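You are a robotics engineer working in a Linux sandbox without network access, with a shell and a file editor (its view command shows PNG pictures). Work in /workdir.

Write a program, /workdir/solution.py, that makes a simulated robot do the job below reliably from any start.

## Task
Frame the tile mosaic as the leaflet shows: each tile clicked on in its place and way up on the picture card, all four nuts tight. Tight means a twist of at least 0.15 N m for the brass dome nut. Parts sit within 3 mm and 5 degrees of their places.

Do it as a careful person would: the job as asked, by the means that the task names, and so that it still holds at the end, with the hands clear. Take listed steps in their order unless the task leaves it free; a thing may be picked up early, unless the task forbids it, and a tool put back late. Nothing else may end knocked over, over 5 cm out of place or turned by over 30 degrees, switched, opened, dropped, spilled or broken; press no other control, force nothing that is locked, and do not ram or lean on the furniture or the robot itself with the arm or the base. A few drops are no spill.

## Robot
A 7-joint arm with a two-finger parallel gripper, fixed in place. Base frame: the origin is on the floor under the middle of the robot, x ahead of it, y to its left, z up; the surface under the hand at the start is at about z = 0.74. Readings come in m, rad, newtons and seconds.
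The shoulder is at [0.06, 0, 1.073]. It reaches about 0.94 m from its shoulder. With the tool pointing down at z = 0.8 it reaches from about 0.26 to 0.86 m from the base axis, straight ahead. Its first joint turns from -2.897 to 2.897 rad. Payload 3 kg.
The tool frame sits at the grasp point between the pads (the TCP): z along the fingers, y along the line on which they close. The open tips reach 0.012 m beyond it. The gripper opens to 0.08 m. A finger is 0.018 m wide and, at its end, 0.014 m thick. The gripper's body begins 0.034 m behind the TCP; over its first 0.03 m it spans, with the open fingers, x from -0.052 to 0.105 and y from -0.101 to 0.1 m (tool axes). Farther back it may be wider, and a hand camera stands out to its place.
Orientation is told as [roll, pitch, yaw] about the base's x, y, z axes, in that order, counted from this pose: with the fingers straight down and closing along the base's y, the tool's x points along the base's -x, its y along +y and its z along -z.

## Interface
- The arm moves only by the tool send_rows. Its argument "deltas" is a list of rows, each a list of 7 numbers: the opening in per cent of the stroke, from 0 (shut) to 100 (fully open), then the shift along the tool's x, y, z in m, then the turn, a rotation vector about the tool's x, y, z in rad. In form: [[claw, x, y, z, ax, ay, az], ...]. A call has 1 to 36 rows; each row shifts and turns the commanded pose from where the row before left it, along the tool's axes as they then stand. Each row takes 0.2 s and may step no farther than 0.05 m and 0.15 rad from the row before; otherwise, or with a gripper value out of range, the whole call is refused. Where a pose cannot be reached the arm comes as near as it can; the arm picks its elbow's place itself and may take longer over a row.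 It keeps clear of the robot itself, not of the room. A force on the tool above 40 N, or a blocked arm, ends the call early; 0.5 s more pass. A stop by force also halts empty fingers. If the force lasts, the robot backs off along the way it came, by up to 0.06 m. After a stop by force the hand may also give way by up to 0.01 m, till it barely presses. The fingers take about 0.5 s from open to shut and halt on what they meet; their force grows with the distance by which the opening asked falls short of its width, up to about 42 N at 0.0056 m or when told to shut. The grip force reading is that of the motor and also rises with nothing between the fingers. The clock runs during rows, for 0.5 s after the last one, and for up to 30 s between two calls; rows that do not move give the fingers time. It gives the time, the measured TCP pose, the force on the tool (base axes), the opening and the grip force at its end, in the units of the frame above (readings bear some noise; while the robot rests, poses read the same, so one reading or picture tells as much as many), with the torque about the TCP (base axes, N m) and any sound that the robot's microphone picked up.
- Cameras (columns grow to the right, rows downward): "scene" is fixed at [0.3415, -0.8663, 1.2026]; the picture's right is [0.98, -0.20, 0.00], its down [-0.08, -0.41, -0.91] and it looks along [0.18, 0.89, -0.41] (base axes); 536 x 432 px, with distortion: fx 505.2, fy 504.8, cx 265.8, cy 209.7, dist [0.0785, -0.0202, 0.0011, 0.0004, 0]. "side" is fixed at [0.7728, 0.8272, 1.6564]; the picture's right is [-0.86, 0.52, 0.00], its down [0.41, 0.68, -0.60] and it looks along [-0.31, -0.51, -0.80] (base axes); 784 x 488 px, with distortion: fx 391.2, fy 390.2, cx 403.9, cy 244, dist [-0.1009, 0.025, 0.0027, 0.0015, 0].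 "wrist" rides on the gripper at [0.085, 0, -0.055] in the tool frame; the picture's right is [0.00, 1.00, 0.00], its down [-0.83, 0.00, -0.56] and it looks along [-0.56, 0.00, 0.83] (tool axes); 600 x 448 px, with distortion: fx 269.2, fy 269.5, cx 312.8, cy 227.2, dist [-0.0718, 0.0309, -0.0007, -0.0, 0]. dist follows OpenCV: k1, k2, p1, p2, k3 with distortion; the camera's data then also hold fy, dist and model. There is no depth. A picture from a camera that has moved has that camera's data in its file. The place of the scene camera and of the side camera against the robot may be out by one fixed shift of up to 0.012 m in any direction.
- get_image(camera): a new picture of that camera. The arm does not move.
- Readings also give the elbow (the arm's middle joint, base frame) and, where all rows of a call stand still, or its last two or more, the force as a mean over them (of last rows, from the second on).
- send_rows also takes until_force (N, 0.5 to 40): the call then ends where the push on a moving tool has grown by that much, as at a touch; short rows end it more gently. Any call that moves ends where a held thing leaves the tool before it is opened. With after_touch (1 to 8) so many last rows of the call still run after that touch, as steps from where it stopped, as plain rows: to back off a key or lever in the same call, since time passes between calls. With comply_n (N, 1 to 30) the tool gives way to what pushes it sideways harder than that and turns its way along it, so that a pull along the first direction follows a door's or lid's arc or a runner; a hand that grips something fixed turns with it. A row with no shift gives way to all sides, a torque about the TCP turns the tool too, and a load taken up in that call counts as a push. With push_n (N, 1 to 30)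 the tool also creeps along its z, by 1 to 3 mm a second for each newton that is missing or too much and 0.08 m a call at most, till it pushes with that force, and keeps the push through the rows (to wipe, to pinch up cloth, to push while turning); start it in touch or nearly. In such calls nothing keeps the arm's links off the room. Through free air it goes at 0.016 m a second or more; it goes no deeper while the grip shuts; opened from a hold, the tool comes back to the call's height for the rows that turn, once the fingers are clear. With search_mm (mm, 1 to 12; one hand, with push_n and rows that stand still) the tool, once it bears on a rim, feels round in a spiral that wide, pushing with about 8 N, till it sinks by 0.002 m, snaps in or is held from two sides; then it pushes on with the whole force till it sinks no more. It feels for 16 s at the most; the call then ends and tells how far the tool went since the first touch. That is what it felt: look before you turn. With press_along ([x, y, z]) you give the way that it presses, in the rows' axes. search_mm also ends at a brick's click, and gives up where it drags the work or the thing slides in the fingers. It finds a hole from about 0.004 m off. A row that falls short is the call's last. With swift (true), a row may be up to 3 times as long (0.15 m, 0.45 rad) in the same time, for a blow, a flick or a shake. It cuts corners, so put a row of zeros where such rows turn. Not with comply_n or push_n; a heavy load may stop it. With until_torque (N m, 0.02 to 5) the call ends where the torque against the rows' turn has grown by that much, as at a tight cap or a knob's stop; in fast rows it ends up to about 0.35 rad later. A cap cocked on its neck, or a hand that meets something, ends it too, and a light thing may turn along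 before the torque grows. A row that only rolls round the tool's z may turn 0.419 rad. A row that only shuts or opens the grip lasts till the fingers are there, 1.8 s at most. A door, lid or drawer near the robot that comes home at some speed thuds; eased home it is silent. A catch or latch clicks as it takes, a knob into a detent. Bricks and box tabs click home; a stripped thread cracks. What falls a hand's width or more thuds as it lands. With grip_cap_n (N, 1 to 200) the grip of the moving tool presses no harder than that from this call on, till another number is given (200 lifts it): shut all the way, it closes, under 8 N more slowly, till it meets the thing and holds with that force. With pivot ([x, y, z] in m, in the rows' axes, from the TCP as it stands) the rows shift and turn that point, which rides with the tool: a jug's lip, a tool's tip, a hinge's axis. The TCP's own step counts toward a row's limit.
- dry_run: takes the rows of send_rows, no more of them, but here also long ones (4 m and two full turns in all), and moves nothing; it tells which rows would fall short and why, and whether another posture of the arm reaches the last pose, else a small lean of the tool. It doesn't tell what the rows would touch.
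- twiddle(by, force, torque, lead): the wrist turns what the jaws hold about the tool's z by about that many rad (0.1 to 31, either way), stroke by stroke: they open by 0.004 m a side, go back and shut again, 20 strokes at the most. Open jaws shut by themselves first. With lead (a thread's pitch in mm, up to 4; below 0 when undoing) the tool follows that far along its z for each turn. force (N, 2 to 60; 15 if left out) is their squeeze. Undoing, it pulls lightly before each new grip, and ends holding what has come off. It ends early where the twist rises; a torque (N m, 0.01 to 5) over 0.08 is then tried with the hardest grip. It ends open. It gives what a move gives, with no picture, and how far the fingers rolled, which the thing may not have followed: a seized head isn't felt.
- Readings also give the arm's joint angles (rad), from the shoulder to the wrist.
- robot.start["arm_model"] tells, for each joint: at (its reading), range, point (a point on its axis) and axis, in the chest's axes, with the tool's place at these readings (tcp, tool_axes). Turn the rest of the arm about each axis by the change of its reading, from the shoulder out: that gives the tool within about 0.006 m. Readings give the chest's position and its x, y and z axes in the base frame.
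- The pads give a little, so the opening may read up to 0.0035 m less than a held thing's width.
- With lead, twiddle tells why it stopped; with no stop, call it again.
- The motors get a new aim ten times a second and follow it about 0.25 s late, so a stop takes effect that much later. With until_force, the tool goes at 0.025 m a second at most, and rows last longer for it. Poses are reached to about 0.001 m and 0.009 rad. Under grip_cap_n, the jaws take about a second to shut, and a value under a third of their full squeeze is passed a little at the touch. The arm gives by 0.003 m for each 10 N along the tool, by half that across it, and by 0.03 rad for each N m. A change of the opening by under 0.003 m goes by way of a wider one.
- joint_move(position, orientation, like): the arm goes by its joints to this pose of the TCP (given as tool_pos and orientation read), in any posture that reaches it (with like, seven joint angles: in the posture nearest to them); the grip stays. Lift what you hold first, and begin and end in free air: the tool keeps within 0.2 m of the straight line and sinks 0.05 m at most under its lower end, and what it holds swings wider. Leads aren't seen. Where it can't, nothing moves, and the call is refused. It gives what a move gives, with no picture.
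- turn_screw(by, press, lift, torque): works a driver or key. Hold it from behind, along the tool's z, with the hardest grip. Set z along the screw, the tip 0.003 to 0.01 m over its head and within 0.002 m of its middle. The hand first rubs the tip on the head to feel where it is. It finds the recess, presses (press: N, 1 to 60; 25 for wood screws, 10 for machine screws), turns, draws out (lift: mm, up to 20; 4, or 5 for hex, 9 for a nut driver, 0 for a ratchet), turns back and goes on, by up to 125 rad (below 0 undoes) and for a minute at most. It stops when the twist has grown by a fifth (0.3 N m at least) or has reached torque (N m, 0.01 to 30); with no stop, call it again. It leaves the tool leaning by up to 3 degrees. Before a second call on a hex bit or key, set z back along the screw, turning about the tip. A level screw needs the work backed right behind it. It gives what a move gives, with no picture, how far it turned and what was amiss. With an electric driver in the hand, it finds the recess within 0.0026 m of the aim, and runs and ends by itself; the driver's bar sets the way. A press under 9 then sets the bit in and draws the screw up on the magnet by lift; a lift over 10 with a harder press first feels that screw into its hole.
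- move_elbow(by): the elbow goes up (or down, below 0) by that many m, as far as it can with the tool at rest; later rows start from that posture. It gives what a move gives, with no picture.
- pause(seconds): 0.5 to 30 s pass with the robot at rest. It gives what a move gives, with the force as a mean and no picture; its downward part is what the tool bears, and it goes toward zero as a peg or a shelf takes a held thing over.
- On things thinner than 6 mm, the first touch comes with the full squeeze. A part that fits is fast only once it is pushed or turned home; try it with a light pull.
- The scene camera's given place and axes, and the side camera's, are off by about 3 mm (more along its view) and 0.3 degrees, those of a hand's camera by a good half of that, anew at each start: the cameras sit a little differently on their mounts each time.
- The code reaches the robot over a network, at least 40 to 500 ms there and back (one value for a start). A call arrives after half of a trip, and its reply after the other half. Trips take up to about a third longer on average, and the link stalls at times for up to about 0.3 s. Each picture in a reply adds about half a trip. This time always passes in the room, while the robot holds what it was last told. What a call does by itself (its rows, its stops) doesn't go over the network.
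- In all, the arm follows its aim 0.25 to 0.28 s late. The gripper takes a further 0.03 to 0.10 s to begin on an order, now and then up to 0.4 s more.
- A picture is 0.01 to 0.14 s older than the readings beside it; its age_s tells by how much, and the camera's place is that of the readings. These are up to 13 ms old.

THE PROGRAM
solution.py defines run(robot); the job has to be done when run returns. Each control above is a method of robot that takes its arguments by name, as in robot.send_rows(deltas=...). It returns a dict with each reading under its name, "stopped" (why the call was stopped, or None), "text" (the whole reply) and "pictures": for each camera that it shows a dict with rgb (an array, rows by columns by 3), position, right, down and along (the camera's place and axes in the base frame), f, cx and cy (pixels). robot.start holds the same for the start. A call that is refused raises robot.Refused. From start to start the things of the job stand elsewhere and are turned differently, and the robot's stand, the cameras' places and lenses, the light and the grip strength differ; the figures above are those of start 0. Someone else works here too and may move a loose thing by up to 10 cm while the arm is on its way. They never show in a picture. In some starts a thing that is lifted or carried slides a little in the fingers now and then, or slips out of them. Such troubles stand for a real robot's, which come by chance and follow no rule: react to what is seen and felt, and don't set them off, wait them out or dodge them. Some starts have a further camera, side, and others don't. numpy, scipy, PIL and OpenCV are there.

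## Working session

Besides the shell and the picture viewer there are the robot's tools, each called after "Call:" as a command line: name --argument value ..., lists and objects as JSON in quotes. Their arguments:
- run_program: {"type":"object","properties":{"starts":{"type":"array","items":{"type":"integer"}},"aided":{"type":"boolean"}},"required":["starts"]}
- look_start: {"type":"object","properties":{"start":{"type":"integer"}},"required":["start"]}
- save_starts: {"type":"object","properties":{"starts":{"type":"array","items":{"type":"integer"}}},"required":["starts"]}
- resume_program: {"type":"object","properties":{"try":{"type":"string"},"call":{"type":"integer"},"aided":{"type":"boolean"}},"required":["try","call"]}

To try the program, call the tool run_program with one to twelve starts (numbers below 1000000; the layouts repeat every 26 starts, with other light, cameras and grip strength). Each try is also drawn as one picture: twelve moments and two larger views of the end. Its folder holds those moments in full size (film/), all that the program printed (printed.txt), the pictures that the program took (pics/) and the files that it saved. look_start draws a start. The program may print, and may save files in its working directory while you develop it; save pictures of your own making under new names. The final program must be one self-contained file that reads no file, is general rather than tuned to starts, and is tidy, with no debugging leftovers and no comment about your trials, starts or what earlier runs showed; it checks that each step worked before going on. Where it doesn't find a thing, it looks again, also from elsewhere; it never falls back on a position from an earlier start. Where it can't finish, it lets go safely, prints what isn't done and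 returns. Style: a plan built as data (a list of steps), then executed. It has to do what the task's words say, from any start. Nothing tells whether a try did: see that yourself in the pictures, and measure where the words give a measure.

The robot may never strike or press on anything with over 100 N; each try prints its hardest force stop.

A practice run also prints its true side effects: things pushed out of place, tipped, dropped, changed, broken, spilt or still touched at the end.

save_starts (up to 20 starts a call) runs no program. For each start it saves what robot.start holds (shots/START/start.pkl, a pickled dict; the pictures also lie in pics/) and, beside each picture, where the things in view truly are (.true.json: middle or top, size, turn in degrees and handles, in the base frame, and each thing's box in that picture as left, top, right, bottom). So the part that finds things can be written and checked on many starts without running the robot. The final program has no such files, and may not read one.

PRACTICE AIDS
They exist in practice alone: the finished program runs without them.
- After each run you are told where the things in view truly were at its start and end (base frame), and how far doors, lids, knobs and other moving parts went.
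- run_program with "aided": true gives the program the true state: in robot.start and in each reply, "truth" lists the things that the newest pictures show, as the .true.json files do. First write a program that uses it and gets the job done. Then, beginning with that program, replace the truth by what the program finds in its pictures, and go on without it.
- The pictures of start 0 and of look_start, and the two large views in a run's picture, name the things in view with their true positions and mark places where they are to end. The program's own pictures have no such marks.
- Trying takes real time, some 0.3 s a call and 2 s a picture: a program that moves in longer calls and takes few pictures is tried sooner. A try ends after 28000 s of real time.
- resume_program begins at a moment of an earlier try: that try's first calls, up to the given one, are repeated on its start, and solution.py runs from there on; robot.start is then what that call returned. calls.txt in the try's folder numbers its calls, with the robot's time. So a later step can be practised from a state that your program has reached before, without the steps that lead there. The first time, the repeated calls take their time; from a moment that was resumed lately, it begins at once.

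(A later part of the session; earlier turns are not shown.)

```bash
cd /workdir && cat src/e_bench.py src/f_grasp.py src/b_view.py
```

```text
# ---------------------------------------------------------------- the work place

class Bench:
    """What is known of the table: the board, the parts on and beside it, the bare places and the stands behind."""
    XS, YS = span(0.72, CELL), span(0.4, CELL)
    STAND_SLOPE, STAND_HEIGHT = 0.44, 0.29

    def __init__(self, board):
        self.frame = flat_pose(*board[:3, 3], yaw_of(board))    # stays as it is; its y points away from the robot
        self.board = board
        self.fitted = {}                                        # place -> part, in the board's frame
        self.loose = []
        self.matcher = None
        self.bare = np.zeros((len(self.YS), len(self.XS)), bool)
        self.table = self.bare.copy()
        self.stand_foot = np.full(len(self.XS), 0.125)

    def board_solid(self):
        """The board with all that is on it, in its own frame."""
        blocks = [((0, 0, BOARD_SIZE[2] / 2), BOARD_SIZE)]
        blocks += [((x, y, STUD_TOP / 2), (STUD_SIDE, STUD_SIDE, STUD_TOP)) for x, y in STUDS]
        blocks += [((x, y, BOLT_TOP / 2), (0.006, 0.006, BOLT_TOP)) for x, y in BOLTS]
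        return ([(pose(centre), np.array(size) / 2) for centre, size in blocks]
                + [block for part in self.fitted.values() for block in part.solid()])

    def solid(self, without=None):
        """All that a finger might meet, but for the table and the stands."""
        cleats = (pose((0, 0, 0.005)), np.array([BOARD_SIZE[0] / 2 + 0.014, BOARD_SIZE[1] / 2 + 0.014, 0.005]))
        return ([(self.board @ frame, half) for frame, half in [cleats, *self.board_solid()]]
                + [block for part in self.loose if part is not without for block in part.solid()])

    def board_edges(self):
        tiles = {place.cell: part for place, part in self.fitted.items() if place.kind is TILE}
        return np.vstack([BOARD_EDGES] + [moved_edges(tiles[cell].pose, TILE.edges) if cell in tiles
                                          else moved_edges(pose((x, y, SEAT_HEIGHT)), STUD_EDGES)
                                          for cell, (x, y) in enumerate(STUDS)])

    def measure_board(self, views, spread=(0.002, 0.002, 0.0002, 0, 0, 0.01), reaches=(0.003, 0.0015, 0.001), held=None):
        """Fit the board anew, for it has play in its jig; returns the share of its edges that the views confirm."""
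        solid = self.board_solid() + (held.moved(inverse(self.board)).solid() if held else [])
        change, support = fit_edges(views, self.board_edges(), lambda x, view: inverse(view.camera) @ self.board @ nudge(x),
                                    spread, reaches, solid)
        if support > 0.4:
            self.board = self.board @ nudge(change)
        return support

    def stand_clearance(self, points):
        """How far the points stay in front of the leaflet and the card, which lean away from the board."""
        x, y, z = apply(inverse(self.frame), points).T
        gap = np.interp(x, self.XS, self.stand_foot) + self.STAND_SLOPE * z - y
        return np.maximum(gap, z - self.STAND_HEIGHT).min()

    def resample(self, view, height):
        """The view laid on a level raster: colours, tints against the table's, and what is in sight."""
        rgb, seen = view.colours(plane(self.frame, self.XS, self.YS, height), CELL)
        x, y = np.meshgrid(np.abs(self.XS), self.YS)
        table = seen & (x < 0.55) & (y > -0.24) & (y < 0.125) & ((x > 0.215) | (y < -0.115))
        tints = tint(rgb)
        return rgb, tints - np.median(tints[table] if table.any() else tints[seen], axis=0), seen

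    def cells(self, points):
        """Rows and columns of points in the raster."""
        x, y, _ = apply(inverse(self.frame), points).T
        return tuple(np.clip(np.round((values - axis[0]) / CELL).astype(int), 0, len(axis) - 1)
                     for values, axis in ((y, self.YS), (x, self.XS)))

    def map_table(self, views):
        """Note where the table shows bare, and where the stands rise from it."""
        for view in views:
            _, tints, seen = self.resample(view, 0)
            self.bare |= seen & (np.abs(box_mean(tints, 3) - (0, 0.05, -0.1)) < (0.07, 0.1, 0.5)).all(-1)
        _, labels, sizes, _ = cv2.connectedComponentsWithStats(cv2.morphologyEx(np.uint8(self.bare), cv2.MORPH_OPEN, disc(2)))
        table = (labels > 0) & (sizes[labels, cv2.CC_STAT_AREA] * CELL ** 2 > 0.015)
        stands = cv2.morphologyEx(np.uint8(~table & (self.YS > 0.12)[:, None]), cv2.MORPH_OPEN, np.ones((39, 21), np.uint8))
        on_table = table[(self.YS > -0.2) & (self.YS < 0.12)].mean(0) > 0.1
        foot = np.where(stands.any(0) & (on_table | (np.abs(self.XS) < 0.4)), self.YS[stands.argmax(0)], self.YS[-1])
        self.stand_foot = cv2.erode(foot[None], np.ones((1, 15), np.uint8))[0]
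        self.table |= table

    def spot_parts(self, view):
        """Rough poses of the parts that the view shows, as if they lay on the table."""
        rgb, tints, seen = self.resample(view, TILE_HEIGHT)
        seen = seen & (self.YS[:, None] < self.stand_foot)
        eye = apply(inverse(self.frame), view.camera[:3, 3])

        def lying(kind, height, row, column, yaw, *more):
            spot = np.array([self.XS[0] + CELL * column, self.YS[0] + CELL * row, TILE_HEIGHT])
            x, y, _ = eye + (spot - eye) * (eye[2] - height) / (eye[2] - TILE_HEIGHT)
            return Part(kind, self.frame @ flat_pose(x, y, 0, yaw), *more)

        return ([lying(TILE, TILE_HEIGHT, *tile) for tile in self.matcher.spot(rgb, cv2.erode(np.uint8(seen), disc(11)) > 0)]
                + [lying(kind, 0.012, *rail) for kind, *rail in spot_rails(tints, seen)]
                + [lying(NUT, 0.008, row, column, 0, score)
                   for row, column, score in spot_nuts(tints, cv2.erode(np.uint8(seen), disc(6)))])

    def lacking(self, kind):
        """How many parts of this kind are neither on the board nor known to lie about."""
        return kind.count - sum(part.kind is kind for part in [*self.fitted.values(), *self.loose])

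    def take_stock(self, views):
        """Add to the loose parts those that the views show, where their edges bear them out and nothing else is."""
        spotted = [(part, view) for view in views for part in self.spot_parts(view)]
        for part, view in sorted(spotted, key=lambda pair: (KINDS.index(pair[0].kind), -pair[0].quality)):
            known = [other.cell for other in [*self.fitted.values(), *self.loose] if other.kind is TILE]
            core = part.moved(pose((0, 0, 0.006))).footprint(-0.008)
            if not self.lacking(part.kind) or part.cell in known or distance_to(self.solid(), core).min() < 0.001:
                continue
            found = measure([view], part, reaches=(0.006, 0.004, 0.002, 0.001))
            if found.quality > max(0.3, {TILE: 2.2 - 2 * part.quality, NUT: 0.5}.get(part.kind, 1.1 - part.quality)):
                self.loose.append(found)
                under = np.zeros(self.table.shape, np.uint8)
                under[self.cells(found.footprint())] = 1
                self.table |= cv2.dilate(under, disc(9)) > 0

    def has_room(self, part):
        """Whether the part could lie there, well on the table and clear of everything else."""
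        around = part.moved(pose((0, 0, 0.006))).footprint(0.022)
        return (self.table[self.cells(around)].mean() > 0.97 and self.stand_clearance(around) > 0.02
                and distance_to(self.solid(), around).min() > 0.005)


# ---------------------------------------------------------------- choosing grips

HOVER = 0.075       # height above a grip from which the part is looked at
CARRY = 0.062       # height of a carried part's underside above the table
SNUG = 0.0034       # the least by which the jaws can open


@dataclass
class Grasp:
    """A way to set the fingers on a part, with the seat on the board that it suits or the stroke that rakes the part."""
    tool: np.ndarray
    opening: float
    cost: float
    seat: np.ndarray = None
    stroke: np.ndarray = None


def finger_room(solid, tool, opening):
    """How far the fingers and the underside of the gripper stay from the solid."""
    inner = opening / 2
    finger = np.vstack([lattice(span(FINGER_WIDTH / 2, 0.0045), inner + np.linspace(0, FINGER_THICKNESS, 3), [TIP, 0.002]),
                        lattice(span(0.011, 0.011), [inner + 0.026], [-0.024])])
    points = np.vstack([finger, finger * (1, -1, 1), lattice([-0.05, 0.05], span(0.1, 0.02), [-0.034])])
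    near = [(frame, half) for frame, half in solid if apart(frame, tool) < 0.13 + half.max()]
    return distance_to(near, apply(tool, points)).min()


def shortfall(room, wanted):
    return 100 * max(wanted - room, 0)


def sides(kind):
    """The turns, from a part's own axes, at which it shows the jaws the same width."""
    count = {TILE: 4, NUT: 18}.get(kind, 2)
    return np.arange(count) * 2 * np.pi / count


def by_tips(tips, yaw, lean):
    return hand_pose(tips, yaw, lean) @ pose((0, 0, -TIP))


def grips_on(part, leans, skews):
    """Poses of the tool on the part, each with the width across the jaws and how awkward it is."""
    kind = part.kind
    offsets = {TILE: span(0.014, 0.007), NUT: [0], SHORT_RAIL: span(0.04, 0.02), LONG_RAIL: span(0.08, 0.02)}[kind]
    for turn, offset, depth, lean, skew in itertools.product(sides(kind), offsets, kind.grip_depths, leans,
                                                             skews if kind is TILE else [0]):
        height = max(kind.size[2] - depth, 0.002 + FINGER_WIDTH / 2 * np.sin(lean))
        tips = apply(part.pose @ flat_pose(0, 0, 0, turn + skew), (offset, 0, height))
        width = kind.size[1] / np.cos(skew) + (FINGER_WIDTH + 2 * abs(offset)) * np.tan(abs(skew))
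        cost = 2 * lean + 3 * abs(skew) + 2 * abs(offset) / kind.size[0] + 60 * (kind.grip_depths[0] - depth)
        yield by_tips(tips, yaw_of(part.pose) + turn + skew, lean), width, cost


def usable(bench, tool):
    """Whether the hand can come down to this pose from above, clear of the stands."""
    return in_reach(tool) and in_reach(raised(tool, HOVER)) and bench.stand_clearance(apply(tool, HAND)) > 0.003


def takings(bench, solid, part, leans=(0,), skews=(0,)):
    """The ways to take the part for which there is reach and room beside the solid."""
    for tool, width, cost in grips_on(part, leans, skews):
        if usable(bench, tool):
            cost += shortfall(bench.stand_clearance(apply(tool, HAND)), 0.015) + shortfall(reach_left(tool), 0.014)
            for slack, price in ((0.018, 0), (0.008, 0.25)):
                room = finger_room(solid, tool, width + slack) if width + slack <= STROKE else 0
                if room > 0.001:
                    yield Grasp(tool, width + slack, cost + price + shortfall(room, 0.006))
                if room > 0.006:
                    break


def grasp_to_fit(bench, part, place, hand):
    """The best upright grip that serves to put the part in its place, or None."""
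    turns = [0] if part.kind is TILE else sides(part.kind)
    solid = [(bench.board @ frame, half) for frame, half in bench.board_solid()]
    options = []
    for grasp, turn in itertools.product(takings(bench, bench.solid(without=part), part), turns):
        seat = place.seat @ flat_pose(0, 0, 0, turn)
        tool = bench.board @ seat @ inverse(part.pose) @ grasp.tool
        if in_reach(tool) and in_reach(raised(tool, CARRY)):
            room = 1.0 if part.kind is NUT else finger_room(solid, tool, part.kind.size[1] + SNUG)
            cost = (grasp.cost + shortfall(room, 0.006) + shortfall(bench.stand_clearance(apply(tool, HAND)), 0.012)
                    + 0.03 * abs(roll_of(grasp.tool) - roll_of(hand))
                    + part.kind.size[0] * abs(roll_of(tool) - roll_of(grasp.tool)))
            options.append(Grasp(grasp.tool, grasp.opening, cost, seat))
    return min(options, key=lambda grasp: grasp.cost, default=None)


def grasp_to_fetch(bench, part):
    """The least awkward grip on a part that has to be moved before it can be fitted, or None."""
    options = takings(bench, bench.solid(without=part), part, (0, 0.15, 0.3, 0.45, 0.58, 0.7), span(0.4, 0.2))
    return min(options, key=lambda grasp: grasp.cost, default=None)


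def way_to_rake(bench, part):
    """How the fingers, set down behind a part that cannot be gripped, can draw it into the open; or None."""
    solid = bench.solid(without=part)
    opening = min(0.07, 0.4 * part.kind.size[0])
    for length, lean, turn, side in itertools.product((0.025, 0.05, 0.08), (0, -0.25, 0.25), sides(part.kind), (1, -1)):
        frame = part.pose @ flat_pose(0, 0, 0, turn)
        behind = part.kind.size[1] / 2 + FINGER_WIDTH / 2 + 0.005
        tool = by_tips(apply(frame, (0, -behind, 0.005)), yaw_of(frame) + side * np.pi / 2, lean)
        shifts = [pose(frame[:3, 1] * distance) for distance in np.linspace(0.005, length, 6)]
        swept = np.vstack([part.moved(raised(shift, 0.006)).footprint() for shift in shifts])
        if (usable(bench, tool) and usable(bench, shifts[-1] @ tool) and distance_to(solid, swept).min() > 0.004
                and bench.table[bench.cells(part.moved(shifts[-1]).footprint(0.01))].mean() > 0.9
                and all(finger_room(solid, shift @ tool, opening) > 0.002 for shift in [np.eye(4), *shifts])
                and any(grasp.cost < 0.5 for grasp in takings(bench, solid, part.moved(shifts[-1])))):
            return Grasp(tool, opening, length, stroke=frame[:3, 1] * (length + 0.005))
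    return None


def spot_to_lay(bench, held, hand):
    """A free place nearby, within easy reach, for the part that the hand holds: the part's pose there, or None."""
    now = hand @ held.pose
    spots = apply(bench.frame, lattice(span(0.58, 0.02), span(0.26, 0.02), [0]))
    ranges = np.linalg.norm(spots[:, :2] - SHOULDER[:2], axis=1)
    spots = spots[(ranges > 0.27) & (ranges < 0.72) & bench.table[bench.cells(spots)]]
    for spot in spots[np.argsort(np.linalg.norm(spots - now[:3, 3], axis=1))]:
        swing = bearing(spot) - bearing(now[:3, 3])
        for turn in (0, wrap(yaw_of(bench.frame) - yaw_of(now), np.pi)) if held.kind in RAILS else (swing,):
            laid = flat_pose(*spot, yaw_of(now) + turn)
            tool = laid @ inverse(held.pose)
            if (usable(bench, tool) and bench.has_room(Part(held.kind, laid))
                    and finger_room(bench.solid(), tool, held.kind.size[1] + 0.02) > 0.005):
                return laid
    return None


# ---------------------------------------------------------------- pictures

class Eye:
    """Calibration of the wrist camera: its true mount, and the shift of its reported place against the tool's."""

    def __init__(self):
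        self.mount = CAMERA
        self.shifts = []
        self.shift = np.zeros(3)

    def view(self, picture, reading):
        view = View(self, picture, reading["width"])
        self.shifts.append((view.reported @ inverse(CAMERA))[:3, 3] - reading["tool_pos"])
        self.shift = np.median(self.shifts, axis=0)
        return view


def read_pixels(image, pixels):
    """The image, interpolated at pixel coordinates of any shape."""
    flat = np.clip(pixels, -1e4, 1e4).reshape(-1, 2).astype(np.float32)
    padded = np.pad(flat, ((0, -len(flat) % 1024), (0, 0))).reshape(-1, 1024, 2)
    values = cv2.remap(image, padded, None, cv2.INTER_LINEAR, borderMode=cv2.BORDER_REPLICATE)
    return values.reshape(-1, *image.shape[2:])[:len(flat)].reshape(pixels.shape[:-1] + image.shape[2:])


class View:
    """One picture of the wrist camera."""

    def __init__(self, eye, picture, opening):
        self.eye = eye
        self.rgb = np.asarray(picture["rgb"], np.float32)
        u, _, vt = np.linalg.svd(np.array([picture["right"], picture["down"], picture["along"]], float).T)
        self.reported = pose(picture["position"], u @ vt)
        self.focal = np.array([picture["f"], picture.get("fy", picture["f"])])
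        self.centre = np.array([picture["cx"], picture["cy"]])
        self.distortion = np.array(picture.get("dist", np.zeros(5)), float)
        smooth = cv2.GaussianBlur(16 * np.sqrt(self.rgb), (0, 0), 0.6)
        self.slopes = [cv2.Scharr(smooth, -1, dx, 1 - dx, scale=1 / 32) for dx in (1, 0)]
        self.clear = self.clear_of_hand(opening)

    @property
    def tool(self):
        return pose(-self.eye.shift) @ self.reported @ inverse(CAMERA)

    @property
    def camera(self):
        return self.tool @ self.eye.mount

    def clear_of_hand(self, opening):
        """Mask of the pixels that neither the fingers nor the gripper's body cover."""
        mask = np.zeros(self.rgb.shape[:2], np.uint8)
        mask[3:-3, 4:-3] = 1
        to_camera = inverse(self.eye.mount)
        inner = opening / 2 + 0.0015
        pieces = [lattice([-0.009, 0.009], [inner, inner + 0.0135], [0.0125, -0.011]),
                  np.vstack([lattice([-0.0105, 0.0105], [inner + 0.002, inner + 0.016], [-0.009]),
                             lattice([-0.012, 0.012], [inner + 0.003, inner + 0.028], [-0.024, -0.04])])]
        for piece, side in itertools.product(pieces, (1, -1)):
            corners = self.pixels(apply(to_camera, piece * (1, side, 1)))
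            cv2.fillConvexPoly(mask, cv2.convexHull(np.round(corners).astype(np.int32)), 0)
        mask[int(self.pixels(apply(to_camera, (0.019, 0, -0.034)))[1]):] = 0
        return mask

    def pixels(self, points):
        """Pixels of points given in the camera's frame."""
        depth = np.maximum(points[..., 2], 1e-3)
        x, y = points[..., 0] / depth, points[..., 1] / depth
        k1, k2, p1, p2, k3 = self.distortion
        r = np.minimum(x * x + y * y, 4.0)
        scale = 1 + r * (k1 + r * (k2 + r * k3))
        bent = [x * scale + 2 * p1 * x * y + p2 * (r + 2 * x * x), y * scale + p1 * (r + 2 * y * y) + 2 * p2 * x * y]
        return np.stack(bent, -1) * self.focal + self.centre

    def project(self, points):
        return self.pixels(apply(inverse(self.camera), points))

    def shows(self, pixels):
        return read_pixels(self.clear, np.round(pixels)) > 0

    def sees(self, points):
        return self.shows(self.project(points))

    def colours(self, points, step):
        """Colours at points about a step apart, and which of the points are in sight."""
        pixels = self.project(points)
        seen = self.shows(pixels)
        ranges = np.linalg.norm(points[seen] - self.camera[:3, 3], axis=-1)
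        spacing = step * self.focal[0] / np.median(ranges) if seen.any() else 1.0
        image = cv2.GaussianBlur(self.rgb, (0, 0), 0.4 * spacing) if spacing > 1.3 else self.rgb
        return read_pixels(image, pixels), seen

    def ray(self, pixels):
        """Directions, in the base frame, of the rays through pixels."""
        matrix = np.array([[self.focal[0], 0, self.centre[0]], [0, self.focal[1], self.centre[1]], [0, 0, 1]])
        ideal = cv2.undistortPoints(np.array(pixels, float).reshape(-1, 1, 2), matrix, self.distortion)[:, 0]
        return unit(np.c_[ideal, np.ones(len(ideal))]) @ self.camera[:3, :3].T


def plane(frame, xs, ys, z):
    """A raster of points at height z in the frame; its rows go with y and its columns with x."""
    return apply(frame, lattice(ys, xs, [z])[:, [1, 0, 2]]).reshape(len(ys), len(xs), 3)


# ---------------------------------------------------------------- measuring by edges

def outline(view, edges, to_camera, solid, creases):
    """The edge samples of a body that the view shows: points in the body's frame and their normals in the picture.

    The solid, in the body's frame too, hides what lies behind it. Without edges the body is a nut.
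    """
    eye = inverse(to_camera)[:3, 3]
    if edges is None:
        angles = np.linspace(0, 2 * np.pi, 48, endpoint=False)
        normals = np.c_[np.cos(angles), np.sin(angles)]
        points = NUT_SKIN[np.argmax(view.pixels(apply(to_camera, NUT_SKIN)) @ normals.T, axis=0)]
    else:
        facing = np.einsum("nfk,nk->nf", edges[:, 2:], unit(eye - edges[:, 0]))
        wanted = (facing.max(1) > 0.03) & ((facing.min(1) < 0.03) | (creases & (facing.min(1) > 0.25)))
        points, tangents = edges[wanted, 0], edges[wanted, 1]
        along = unit(view.pixels(apply(to_camera, points + 1e-4 * tangents)) - view.pixels(apply(to_camera, points)))
        normals = along[:, ::-1] * (1, -1)
    if not len(points):
        return points, normals
    keep = view.shows(view.pixels(apply(to_camera, points))) & ~hidden_by(solid, eye, points)
    return points[keep], normals[keep]


def edge_strength(view, pixels, normals):
    """How sharply the colour changes along the normals."""
    along = normals[..., ::-1] * (1, -1)
    slope = sum(read_pixels(image, pixels + side * along) * normals[..., axis, None]
                for side in (-1.2, 0, 1.2) for axis, image in enumerate(view.slopes))
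    return np.linalg.norm(slope, axis=-1) / 3


def nearest_edges(view, pixels, normals, reach):
    """For each pixel the offset along its normal to the best edge within reach, and whether there is one."""
    offsets = np.linspace(-1, 1, 25) * reach[:, None]
    strength = edge_strength(view, pixels[:, None] + offsets[..., None] * normals[:, None], normals[:, None])
    peaks = (strength[:, 1:-1] >= strength[:, :-2]) & (strength[:, 1:-1] > strength[:, 2:])
    merit = peaks * strength[:, 1:-1] * np.exp(-1.5 * np.linspace(-1, 1, 25)[1:-1] ** 2)
    rows, best = np.arange(len(pixels)), merit.argmax(1) + 1
    near = np.clip(strength - 0.7 * strength[rows, best, None], 0, None)
    near *= np.abs(offsets - offsets[rows, best, None]) < 1.3
    offset = (near * offsets).sum(1) / (near.sum(1) + 1e-9)
    found = (merit.max(1) > 0) & (strength[rows, best] > 3.0)
    return offset, found & view.shows(pixels + offset[:, None] * normals)


def fit_edges(views, edges, to_camera, spread, reaches, solid=()):
    """The parameters that lay a body's edges on those in the views, and the share of them that is confirmed.

    to_camera(parameters, view) is the body's pose in that camera; spread is each parameter's prior deviation from 0;
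    reaches are the distances, in m, over which edges are sought in one round after the other.
    """
    spread = np.array(spread, float)
    free = np.flatnonzero(spread)
    values, support = np.zeros(len(spread)), 0.0
    for reach in reaches:
        matches, sought = [], 0
        for view in views:
            frame = to_camera(values, view)
            points, normals = outline(view, edges, frame, solid, creases=reach < 0.002)
            if len(points):
                seen = apply(frame, points)
                pixels = view.pixels(seen)
                window = np.maximum(reach * view.focal[0] / seen[:, 2], 2.0)
                offset, found = nearest_edges(view, pixels, normals, window)
                target = (pixels * normals).sum(1) + offset
                matches.append((view, points[found], normals[found], target[found], window[found]))
                sought += len(points)
        if sum(len(match[1]) for match in matches) < 12:
            return values, 0.0

        def misses(trial):
            return np.concatenate([(view.pixels(apply(to_camera(trial, view), points)) * normals).sum(1) - target
                                   for view, points, normals, target, _ in matches])

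        scale = 0.25 * np.concatenate([match[4] for match in matches])
        for _ in range(4):
            miss = misses(values)
            slopes = np.array([(misses(values + 1e-5 * step) - miss) / 1e-5 for step in np.eye(len(values))[free]]).T
            weighted = slopes.T / (1 + (miss / scale) ** 2)
            values[free] -= np.linalg.solve(weighted @ slopes + np.diag(spread[free] ** -2),
                                            weighted @ miss + values[free] / spread[free] ** 2)
        support = np.sum(np.abs(misses(values)) < 1.0) / sought
    return values, support


LYING = (0.004, 0.004, 0, 0, 0, 0.1)
LOOSE = (0.004, 0.004, 0.004, 0.1, 0.1, 0.1)


def measure(views, part, spread=LYING, others=(), reaches=(0.004, 0.003, 0.0015, 0.001)):
    """The part with its pose fitted to the views; its quality is the share of its edges that they confirm."""
    local = inverse(part.pose)
    own = [part] if part.kind in RAILS else []
    solid = [(local @ frame, half) for other in [*own, *others] for frame, half in other.solid()]
    if part.kind is NUT:
        spread = (*spread[:3], 0, 0, 0)
    change, support = fit_edges(views, part.kind.edges, lambda x, view: inverse(view.camera) @ part.pose @ nudge(x),
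                                spread, reaches, solid)
    return Part(part.kind, part.pose @ nudge(change), support, part.cell)
```

```bash
cd /workdir && ls runs/011_start26 | head; grep -v '^  \[' runs/011_start26/log.txt | cut -c1-200
```

```text
calls.txt
film
film.png
log.txt
pics
printed.txt
rec.pkl
solution.py
grasp tile 1 of the top row True 0.13 [ 0.6006 -0.3994  0.7555] [-0.0606  0.      0.    ] 0.068
held tile [-0.7995  0.266   0.2532 -0.3329  7.6223  0.779 ] 0.92
board 0.79 [ 0.1208 -0.3896 -0.1296] 2.1732396172460717
left [-1.0132 -0.0647  0.1681]
sounds ['snap']
confirm tile 1 of the top row 0.99 [ 0.0383 -0.4194 -0.8467] [11.0048 -0.0818  0.5895]
grasp tile 2 of the top row True 0.14 [0.6391 0.4987 0.7555] [-2.1015  0.      0.    ] 0.068
held tile [-1.0567  0.226   0.3541  0.1273  8.9998  0.0889] 0.89
board 0.76 [-0.576  -0.2524 -0.0012] -3.1563022840550645
left [-0.971   0.4647 -0.3392]
sounds ['snap']
confirm tile 2 of the top row 1.0 [-0.2086  0.0152 -0.0231] [-0.4249 -0.0614  0.9518]
grasp tile 3 of the top row True 0.01 [ 0.6289 -0.2627  0.7555] [0.689 0.    0.   ] 0.068
held tile [-1.1163  0.2463  0.1264 -0.1832  1.949   0.3479] 0.9
board 0.78 [ 0.4101 -0.9213 -0.0967] -1.868749415722658
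left [ 0.0923  1.2346 -0.0246]
sounds ['snap']
confirm tile 3 of the top row 0.97 [-0.166   0.0083 -0.2049] [-0.0109  4.7062 -2.9584]
grasp tile 4 of the top row True 0.08 [0.4858 0.423  0.7555] [-3.0643  0.      0.    ] 0.068
held tile [-0.8851  0.2059 -0.1579  0.341  10.0696 -0.6303] 0.92
board 0.85 [ 0.4014 -0.7051 -0.0118] -1.3657827182356412
left [0.0032 0.8022 0.2886]
sounds ['snap']
confirm tile 4 of the top row 0.89 [ 0.0202  0.0041 -0.062 ] [ 0.2751  3.7639 -1.5433]
grasp tile 5 of the top row False 1.16 [0.6213 0.6563 0.7565] [-2.1201  0.58    0.    ] 0.068
! click on tile 5 of the top row: a finger met something beside the tile
grasp tile 5 of the top row False 1.68 [0.5883 0.694  0.7565] [-2.169  0.7    0.   ] 0.068
held tile [-1.1362  0.0989  0.0206  0.6272 -5.7167 -1.0411] 0.96
grasp tile 5 of the top row True 0.08 [0.4858 0.53   0.7555] [-2.2111  0.      0.    ] 0.068
held tile [-1.3487  0.2442  0.0723  0.2703  5.1166  0.0064] 0.93
board 0.87 [ 0.6725 -0.2887  0.3034] -1.3391076595031344
left [-0.665   1.2036 -0.3714]
sounds ['snap']
confirm tile 5 of the top row 0.99 [-0.3303  0.0105 -0.4332] [-0.5311  4.282   1.4483]
grasp tile 1 of the bottom row True 0.09 [ 0.4921 -0.1537  0.7555] [0.4927 0.     0.    ] 0.068
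held tile [-0.9666  0.1037  0.1463  0.1849  5.5599 -0.5735] 0.99
board 0.91 [ 1.0013 -1.0754  0.4734] -1.92667625809004
left [ 0.9537 -0.1153 -0.6175]
sounds ['snap', 'pop', 'snap']
confirm tile 1 of the bottom row 0.91 [-0.0903  0.6129 -0.8275] [ 5.8429  0.9084 -5.6773]
grasp tile 3 of the bottom row True 0.01 [ 0.4323 -0.3498  0.7555] [-1.1277  0.      0.    ] 0.068
held tile [-0.7266  0.1678 -0.4251  0.5032  9.8436  0.1264] 0.92
board 0.81 [ 0.4657 -0.9197  0.4707] 0.33687872286200266
left [ 0.6655 -0.4064 -0.029 ]
sounds ['snap']
confirm tile 3 of the bottom row 1.0 [ 0.1255  0.0584 -0.0661] [ 6.0311 -0.3935  3.0683]
grasp tile 5 of the bottom row True 0.15 [ 0.7262 -0.2064  0.7555] [0.2386 0.     0.    ] 0.068
held tile [-0.585   0.1914  0.1035  0.1568 -1.0325 -0.6078] 0.85
board 0.84 [ 0.8101 -1.0928  0.6139] 1.1803033506941571
left [0.6284 0.1012 5.1895]
left [0.7284 0.1012 5.1895]
sounds ['snap']
confirm tile 5 of the bottom row 0.89 [ 0.2525 -1.2312 -1.8393] [6.6679 1.1728 0.6771]
grasp tile 2 of the bottom row True 0.67 [0.5175 0.6261 0.7555] [2.5564 0.     0.    ] 0.068
held tile [ -1.1813   0.1295  -0.794    0.3912 -30.5671   0.0004] 0.66
board 0.76 [ 1.2077 -0.8458  0.5853] 0.030124094546724958
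left [-1.0691  0.7214  5.4684]
left [-0.4691  1.3214  5.7684]
sounds ['snap', 'pop']
confirm tile 2 of the bottom row 1.0 [-0.1943 -0.2904 -0.43  ] [ 7.5274 -0.2688 -2.976 ]
grasp tile 4 of the bottom row True 0.71 [0.4041 0.4406 0.7555] [2.0883 0.     0.    ] 0.068
held tile [ -2.2174   0.0597   0.3431   0.0741 -37.3323   0.5227] 0.72
board 0.75 [ 0.5748 -0.5508  0.6133] -0.0033718381995778567
left [-0.8375  0.4598  5.4625]
left [-0.1375  0.2598  5.7625]
sounds ['snap', 'pop']
confirm tile 4 of the bottom row 0.99 [ 0.1061 -0.6542 -1.2683] [12.2848 -1.251  -5.1503]
grasp the top rail True 0.88 [0.4711 0.1035 0.7605] [1.6098 0.     0.    ] 0.03
held long rail [-0.0142  0.2796  0.2343  0.5002  3.5413  1.7475] 0.9
board 0.86 [-0.2347 -0.4657  0.3431] -0.3282419950712703
left [ 0.5836 -1.5855 -0.4788]
confirm the top rail 0.96 [-0.2638  1.0047 -0.6444] [-2.0565  5.2972  2.7399]
grasp the bottom rail True 0.63 [0.4231 0.1771 0.7605] [1.5735 0.     0.    ] 0.039999999999999994
held long rail [-0.0082  0.1781  0.364   0.3184  4.7271  1.9282] 0.87
board 0.84 [ 0.8146 -1.0103  0.668 ] -0.2074978054113473
left [-0.2645 -0.9737 -1.1285]
confirm the bottom rail 0.96 [-0.1826 -0.741  -0.6595] [ 1.2738 -0.7879 -0.159 ]
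grasp the left rail True 0.64 [0.6342 0.4065 0.7605] [3.0356 0.     0.    ] 0.039999999999999994
held short rail [-0.3278  0.1386 -0.0318  0.24   -9.7303  1.2363] 0.76
board 0.91 [ 1.1041 -0.3983  0.4227] -2.3218882964327525
left [0.5692 0.0559 6.8082]
left [ 0.4692 -0.1441  0.3082]
confirm the left rail 0.92 [ 0.4092  1.0343 -0.6576] [-1.8674  2.1247  0.6477]
grasp the right rail True 0.59 [ 0.6763 -0.1027  0.7605] [2.9954 0.     0.    ] 0.039999999999999994
held short rail [-0.5508  0.189  -0.3559  0.3708 -5.2677 -2.2669] 0.87
board 0.9 [ 0.8146 -0.254   0.4283] 1.3595505640148913
left [ 0.8612  0.0192 17.2305]
left [ 0.5612 -0.1808  9.7305]
confirm the right rail 0.91 [ 0.0864 -1.0996 -0.0908] [ 2.142  -1.8918  0.155 ]
grasp the bottom left nut True 0.01 [0.4128 0.5492 0.7545] [-1.9214  0.      0.    ] 0.039999999999999994
held nut [ 1.3664  0.0993 -1.8373  0.      0.      0.    ] 0.81
board 0.83 [0.7605 0.3289 0.6301] 3.385057944620265
left [0.3115 0.0042 1.1035]
confirm the bottom left nut 0.0 [0. 0. 0.] [0. 0. 0.]
! screw on the bottom left nut: the nut does not sit right
grasp the bottom left nut True 0.01 [0.394  0.5987 0.7545] [0.173 0.    0.   ] 0.039999999999999994
held nut [ 2.227   0.1249 -2.5014  0.      0.      0.    ] 0.95
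board 0.32 [0.7605 0.3289 0.6301] 3.385057944620265
! screw on the bottom left nut: the board does not show as it should
held nut [-0.6037  0.0839  0.2064  0.      0.      0.    ] 0.93
grasp the bottom left nut True 0.0 [0.4655 0.3301 0.7545] [-0.0955  0.      0.    ] 0.039999999999999994
held nut [ 1.5604  0.1791 -2.1764  0.      0.      0.    ] 0.91
board 0.33 [0.7605 0.3289 0.6301] 3.385057944620265
! screw on the bottom left nut: the board does not show as it should
held nut [-0.4891 -0.0021  0.1373  0.      0.      0.    ] 0.93
grasp the bottom left nut True 0.0 [0.4655 0.3301 0.7545] [-0.0917  0.      0.    ] 0.039999999999999994
held nut [ 2.1419  0.1127 -2.1725  0.      0.      0.    ] 0.95
board 0.35 [0.7605 0.3289 0.6301] 3.385057944620265
! screw on the bottom left nut: the board does not show as it should
held nut [-0.4076  0.0227  0.0752  0.      0.      0.    ] 0.93
! Not done: screw on the bottom left nut; screw on the top right nut; screw on the bottom right nut; screw on the top left nut
real 783.0130512714386
```

```bash
cd /workdir && grep -n 'bottom left nut' runs/011_start26/log.txt | head -3; awk '/grasp the bottom left nut/{c++} c==1' runs/011_start26/log.txt | cut -c1-330 | head -40
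```

```text
416:grasp the bottom left nut True 0.01 [0.4128 0.5492 0.7545] [-1.9214  0.      0.    ] 0.039999999999999994
439:confirm the bottom left nut 0.0 [0. 0. 0.] [0. 0. 0.]
440:! screw on the bottom left nut: the nut does not sit right
grasp the bottom left nut True 0.01 [0.4128 0.5492 0.7545] [-1.9214  0.      0.    ] 0.039999999999999994
  [327] send n=19 claw=80.0 sum=[ 142.1 -563.4   17.1] | t 760.5 [0.414, 0.548, 0.8264] [0.002, -0.002, -1.923] F [-0.15, 0.36, -0.2] M [0.05, -0.02, 0.03] w 0.0796  
  [328] get_image
  [329] send n=5 claw=40.0 sum=[-0.3 -2.5 47.9] | t 763.3 [0.4111, 0.5496, 0.7787] [0.002, -0.002, -1.923] F [-0.1, 0.14, -0.25] M [0.03, 0.01, -0.01] w 0.0397  
  [330] send n=3 claw=40.0 sum=[-0.9  0.8  0.2] | t 765.0 [0.4113, 0.5481, 0.7787] [-0.005, 0.0, -1.915] F [-0.4, -0.28, 0.17] M [-0.05, 0.01, -0.01] w 0.0397  
  [331] send until_force=6 n=9 claw=40.0 sum=[ 0.   0.1 24.2] | t 767.9 [0.4113, 0.548, 0.7544] [-0.005, 0.0, -1.915] F [0.5, 0.1, 0.1] M [-0.01, 0.05, 0.0] w 0.0397  
  [332] send n=1 claw=0.0 sum=[0. 0. 0.] | t 769.4 [0.411, 0.5481, 0.7549] [-0.007, 0.0, -1.915] F [0.05, 0.19, 0.51] M [-0.02, -0.01, 0.01] w 0.0208  
  [333] send n=6 claw=0.0 sum=[  0.   -0.4 -62. ] | t 771.6 [0.4108, 0.5492, 0.8153] [-0.007, -0.002, -1.915] F [-0.1, 0.4, -1.2] M [0.03, 0.03, 0.01] w 0.0208  
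  [334] send n=10 claw=0.0 sum=[-130.9  214.2   -3.2] | t 774.7 [0.5376, 0.33, 0.8175] [-0.004, 0.005, -2.264] F [0.25, -0.43, -0.36] M [-0.02, -0.02, -0.01] w 0.0208  
  [335] get_image
held nut [ 1.3664  0.0993 -1.8373  0.      0.      0.    ] 0.81
board 0.83 [0.7605 0.3289 0.6301] 3.385057944620265
  [336] send n=3 claw=0.0 sum=[ 1.9  0.1 19.8] | t 777.1 [0.5391, 0.3323, 0.7972] [-0.005, 0.0, -2.255] F [0.04, 0.04, -0.79] M [0.01, 0.0, 0.0] w 0.0208  
  [337] send n=3 claw=0.0 sum=[-0.8  0.3 -0.5] | t 778.7 [0.5397, 0.3315, 0.7984] [-0.005, 0.0, -2.264] F [0.23, -0.13, -0.33] M [0.02, 0.03, 0.01] w 0.0208  
  [338] send n=3 claw=0.0 sum=[-0.5 -0.6  0.7] | t 780.3 [0.5392, 0.3318, 0.7982] [-0.014, 0.0, -2.264] F [-0.1, 0.16, -0.47] M [-0.02, 0.02, 0.02] w 0.0208  
  [339] send until_force=6 n=10 claw=0.0 sum=[0.  0.1 9.5] | t 782.8 [0.5392, 0.3315, 0.7928] [-0.016, -0.002, -2.264] F [-0.8, -1.3, -0.2] M [0.01, 0.03, 0.0] w 0.0208 stopped in row 7: the force on the tool changed by as much as was asked; the commanded pos 
left [0.3115 0.0042 1.1035]
  [340] twid by=20 force=15 torque=0.22 lead=1.0 | t 846.5 [0.5409, 0.3328, 0.7921] [0.018, 0.018, -0.29] F [0.14, -0.16, -0.13] M [0.0, 0.01, 0.0] w 0.0329  {'fingers rolled': 20.001, 'strokes': 7}
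  [341] twid by=20 force=15 torque=0.22 lead=1.0 | t 908.7 [0.5411, 0.3324, 0.7904] [-0.002, 0.014, -1.718] F [0.02, 0.11, 0.19] M [0.01, 0.02, -0.03] w 0.0339  {'fingers rolled': 17.104, 'strokes': 6}
  [342] twid by=20 force=15 torque=0.22 lead=1.0 | t 969.8 [0.5407, 0.3323, 0.7903] [0.007, 0.014, -1.714] F [0.08, -0.09, -0.21] M [-0.05, -0.01, 0.02] w 0.0332  {'fingers rolled': 15.708, 'strokes': 6}
  [343] twid by=20 force=15 torque=0.22 lead=1.0 | t 1006.2 [0.541, 0.3328, 0.7907] [0.005, -0.005, -0.163] F [0.02, 0.16, -0.04] M [-0.01, -0.02, 0.0] w 0.0336 the twist at the wrist rose to the torque asked for {'fingers rolled': 4.625, 'strokes': 4}
  [344] send n=7 claw=0.0 sum=[ -0.4   0.4 -75. ] | t 1008.8 [0.5399, 0.333, 0.8646] [0.009, -0.003, -0.16] F [0.64, -0.55, -7.52] M [0.16, 0.04, 0.07] w 0.0203  
  [345] get_image
confirm the bottom left nut 0.0 [0. 0. 0.] [0. 0. 0.]
! screw on the bottom left nut: the nut does not sit right
  [346] send n=1 claw=26.3 sum=[0. 0. 0.] | t 1011.0 [0.54, 0.3332, 0.865] [0.009, -0.005, -0.16] F [0.09, -0.13, -1.92] M [-0.02, 0.01, 0.01] w 0.0264  {'heard': 'thud'}
```

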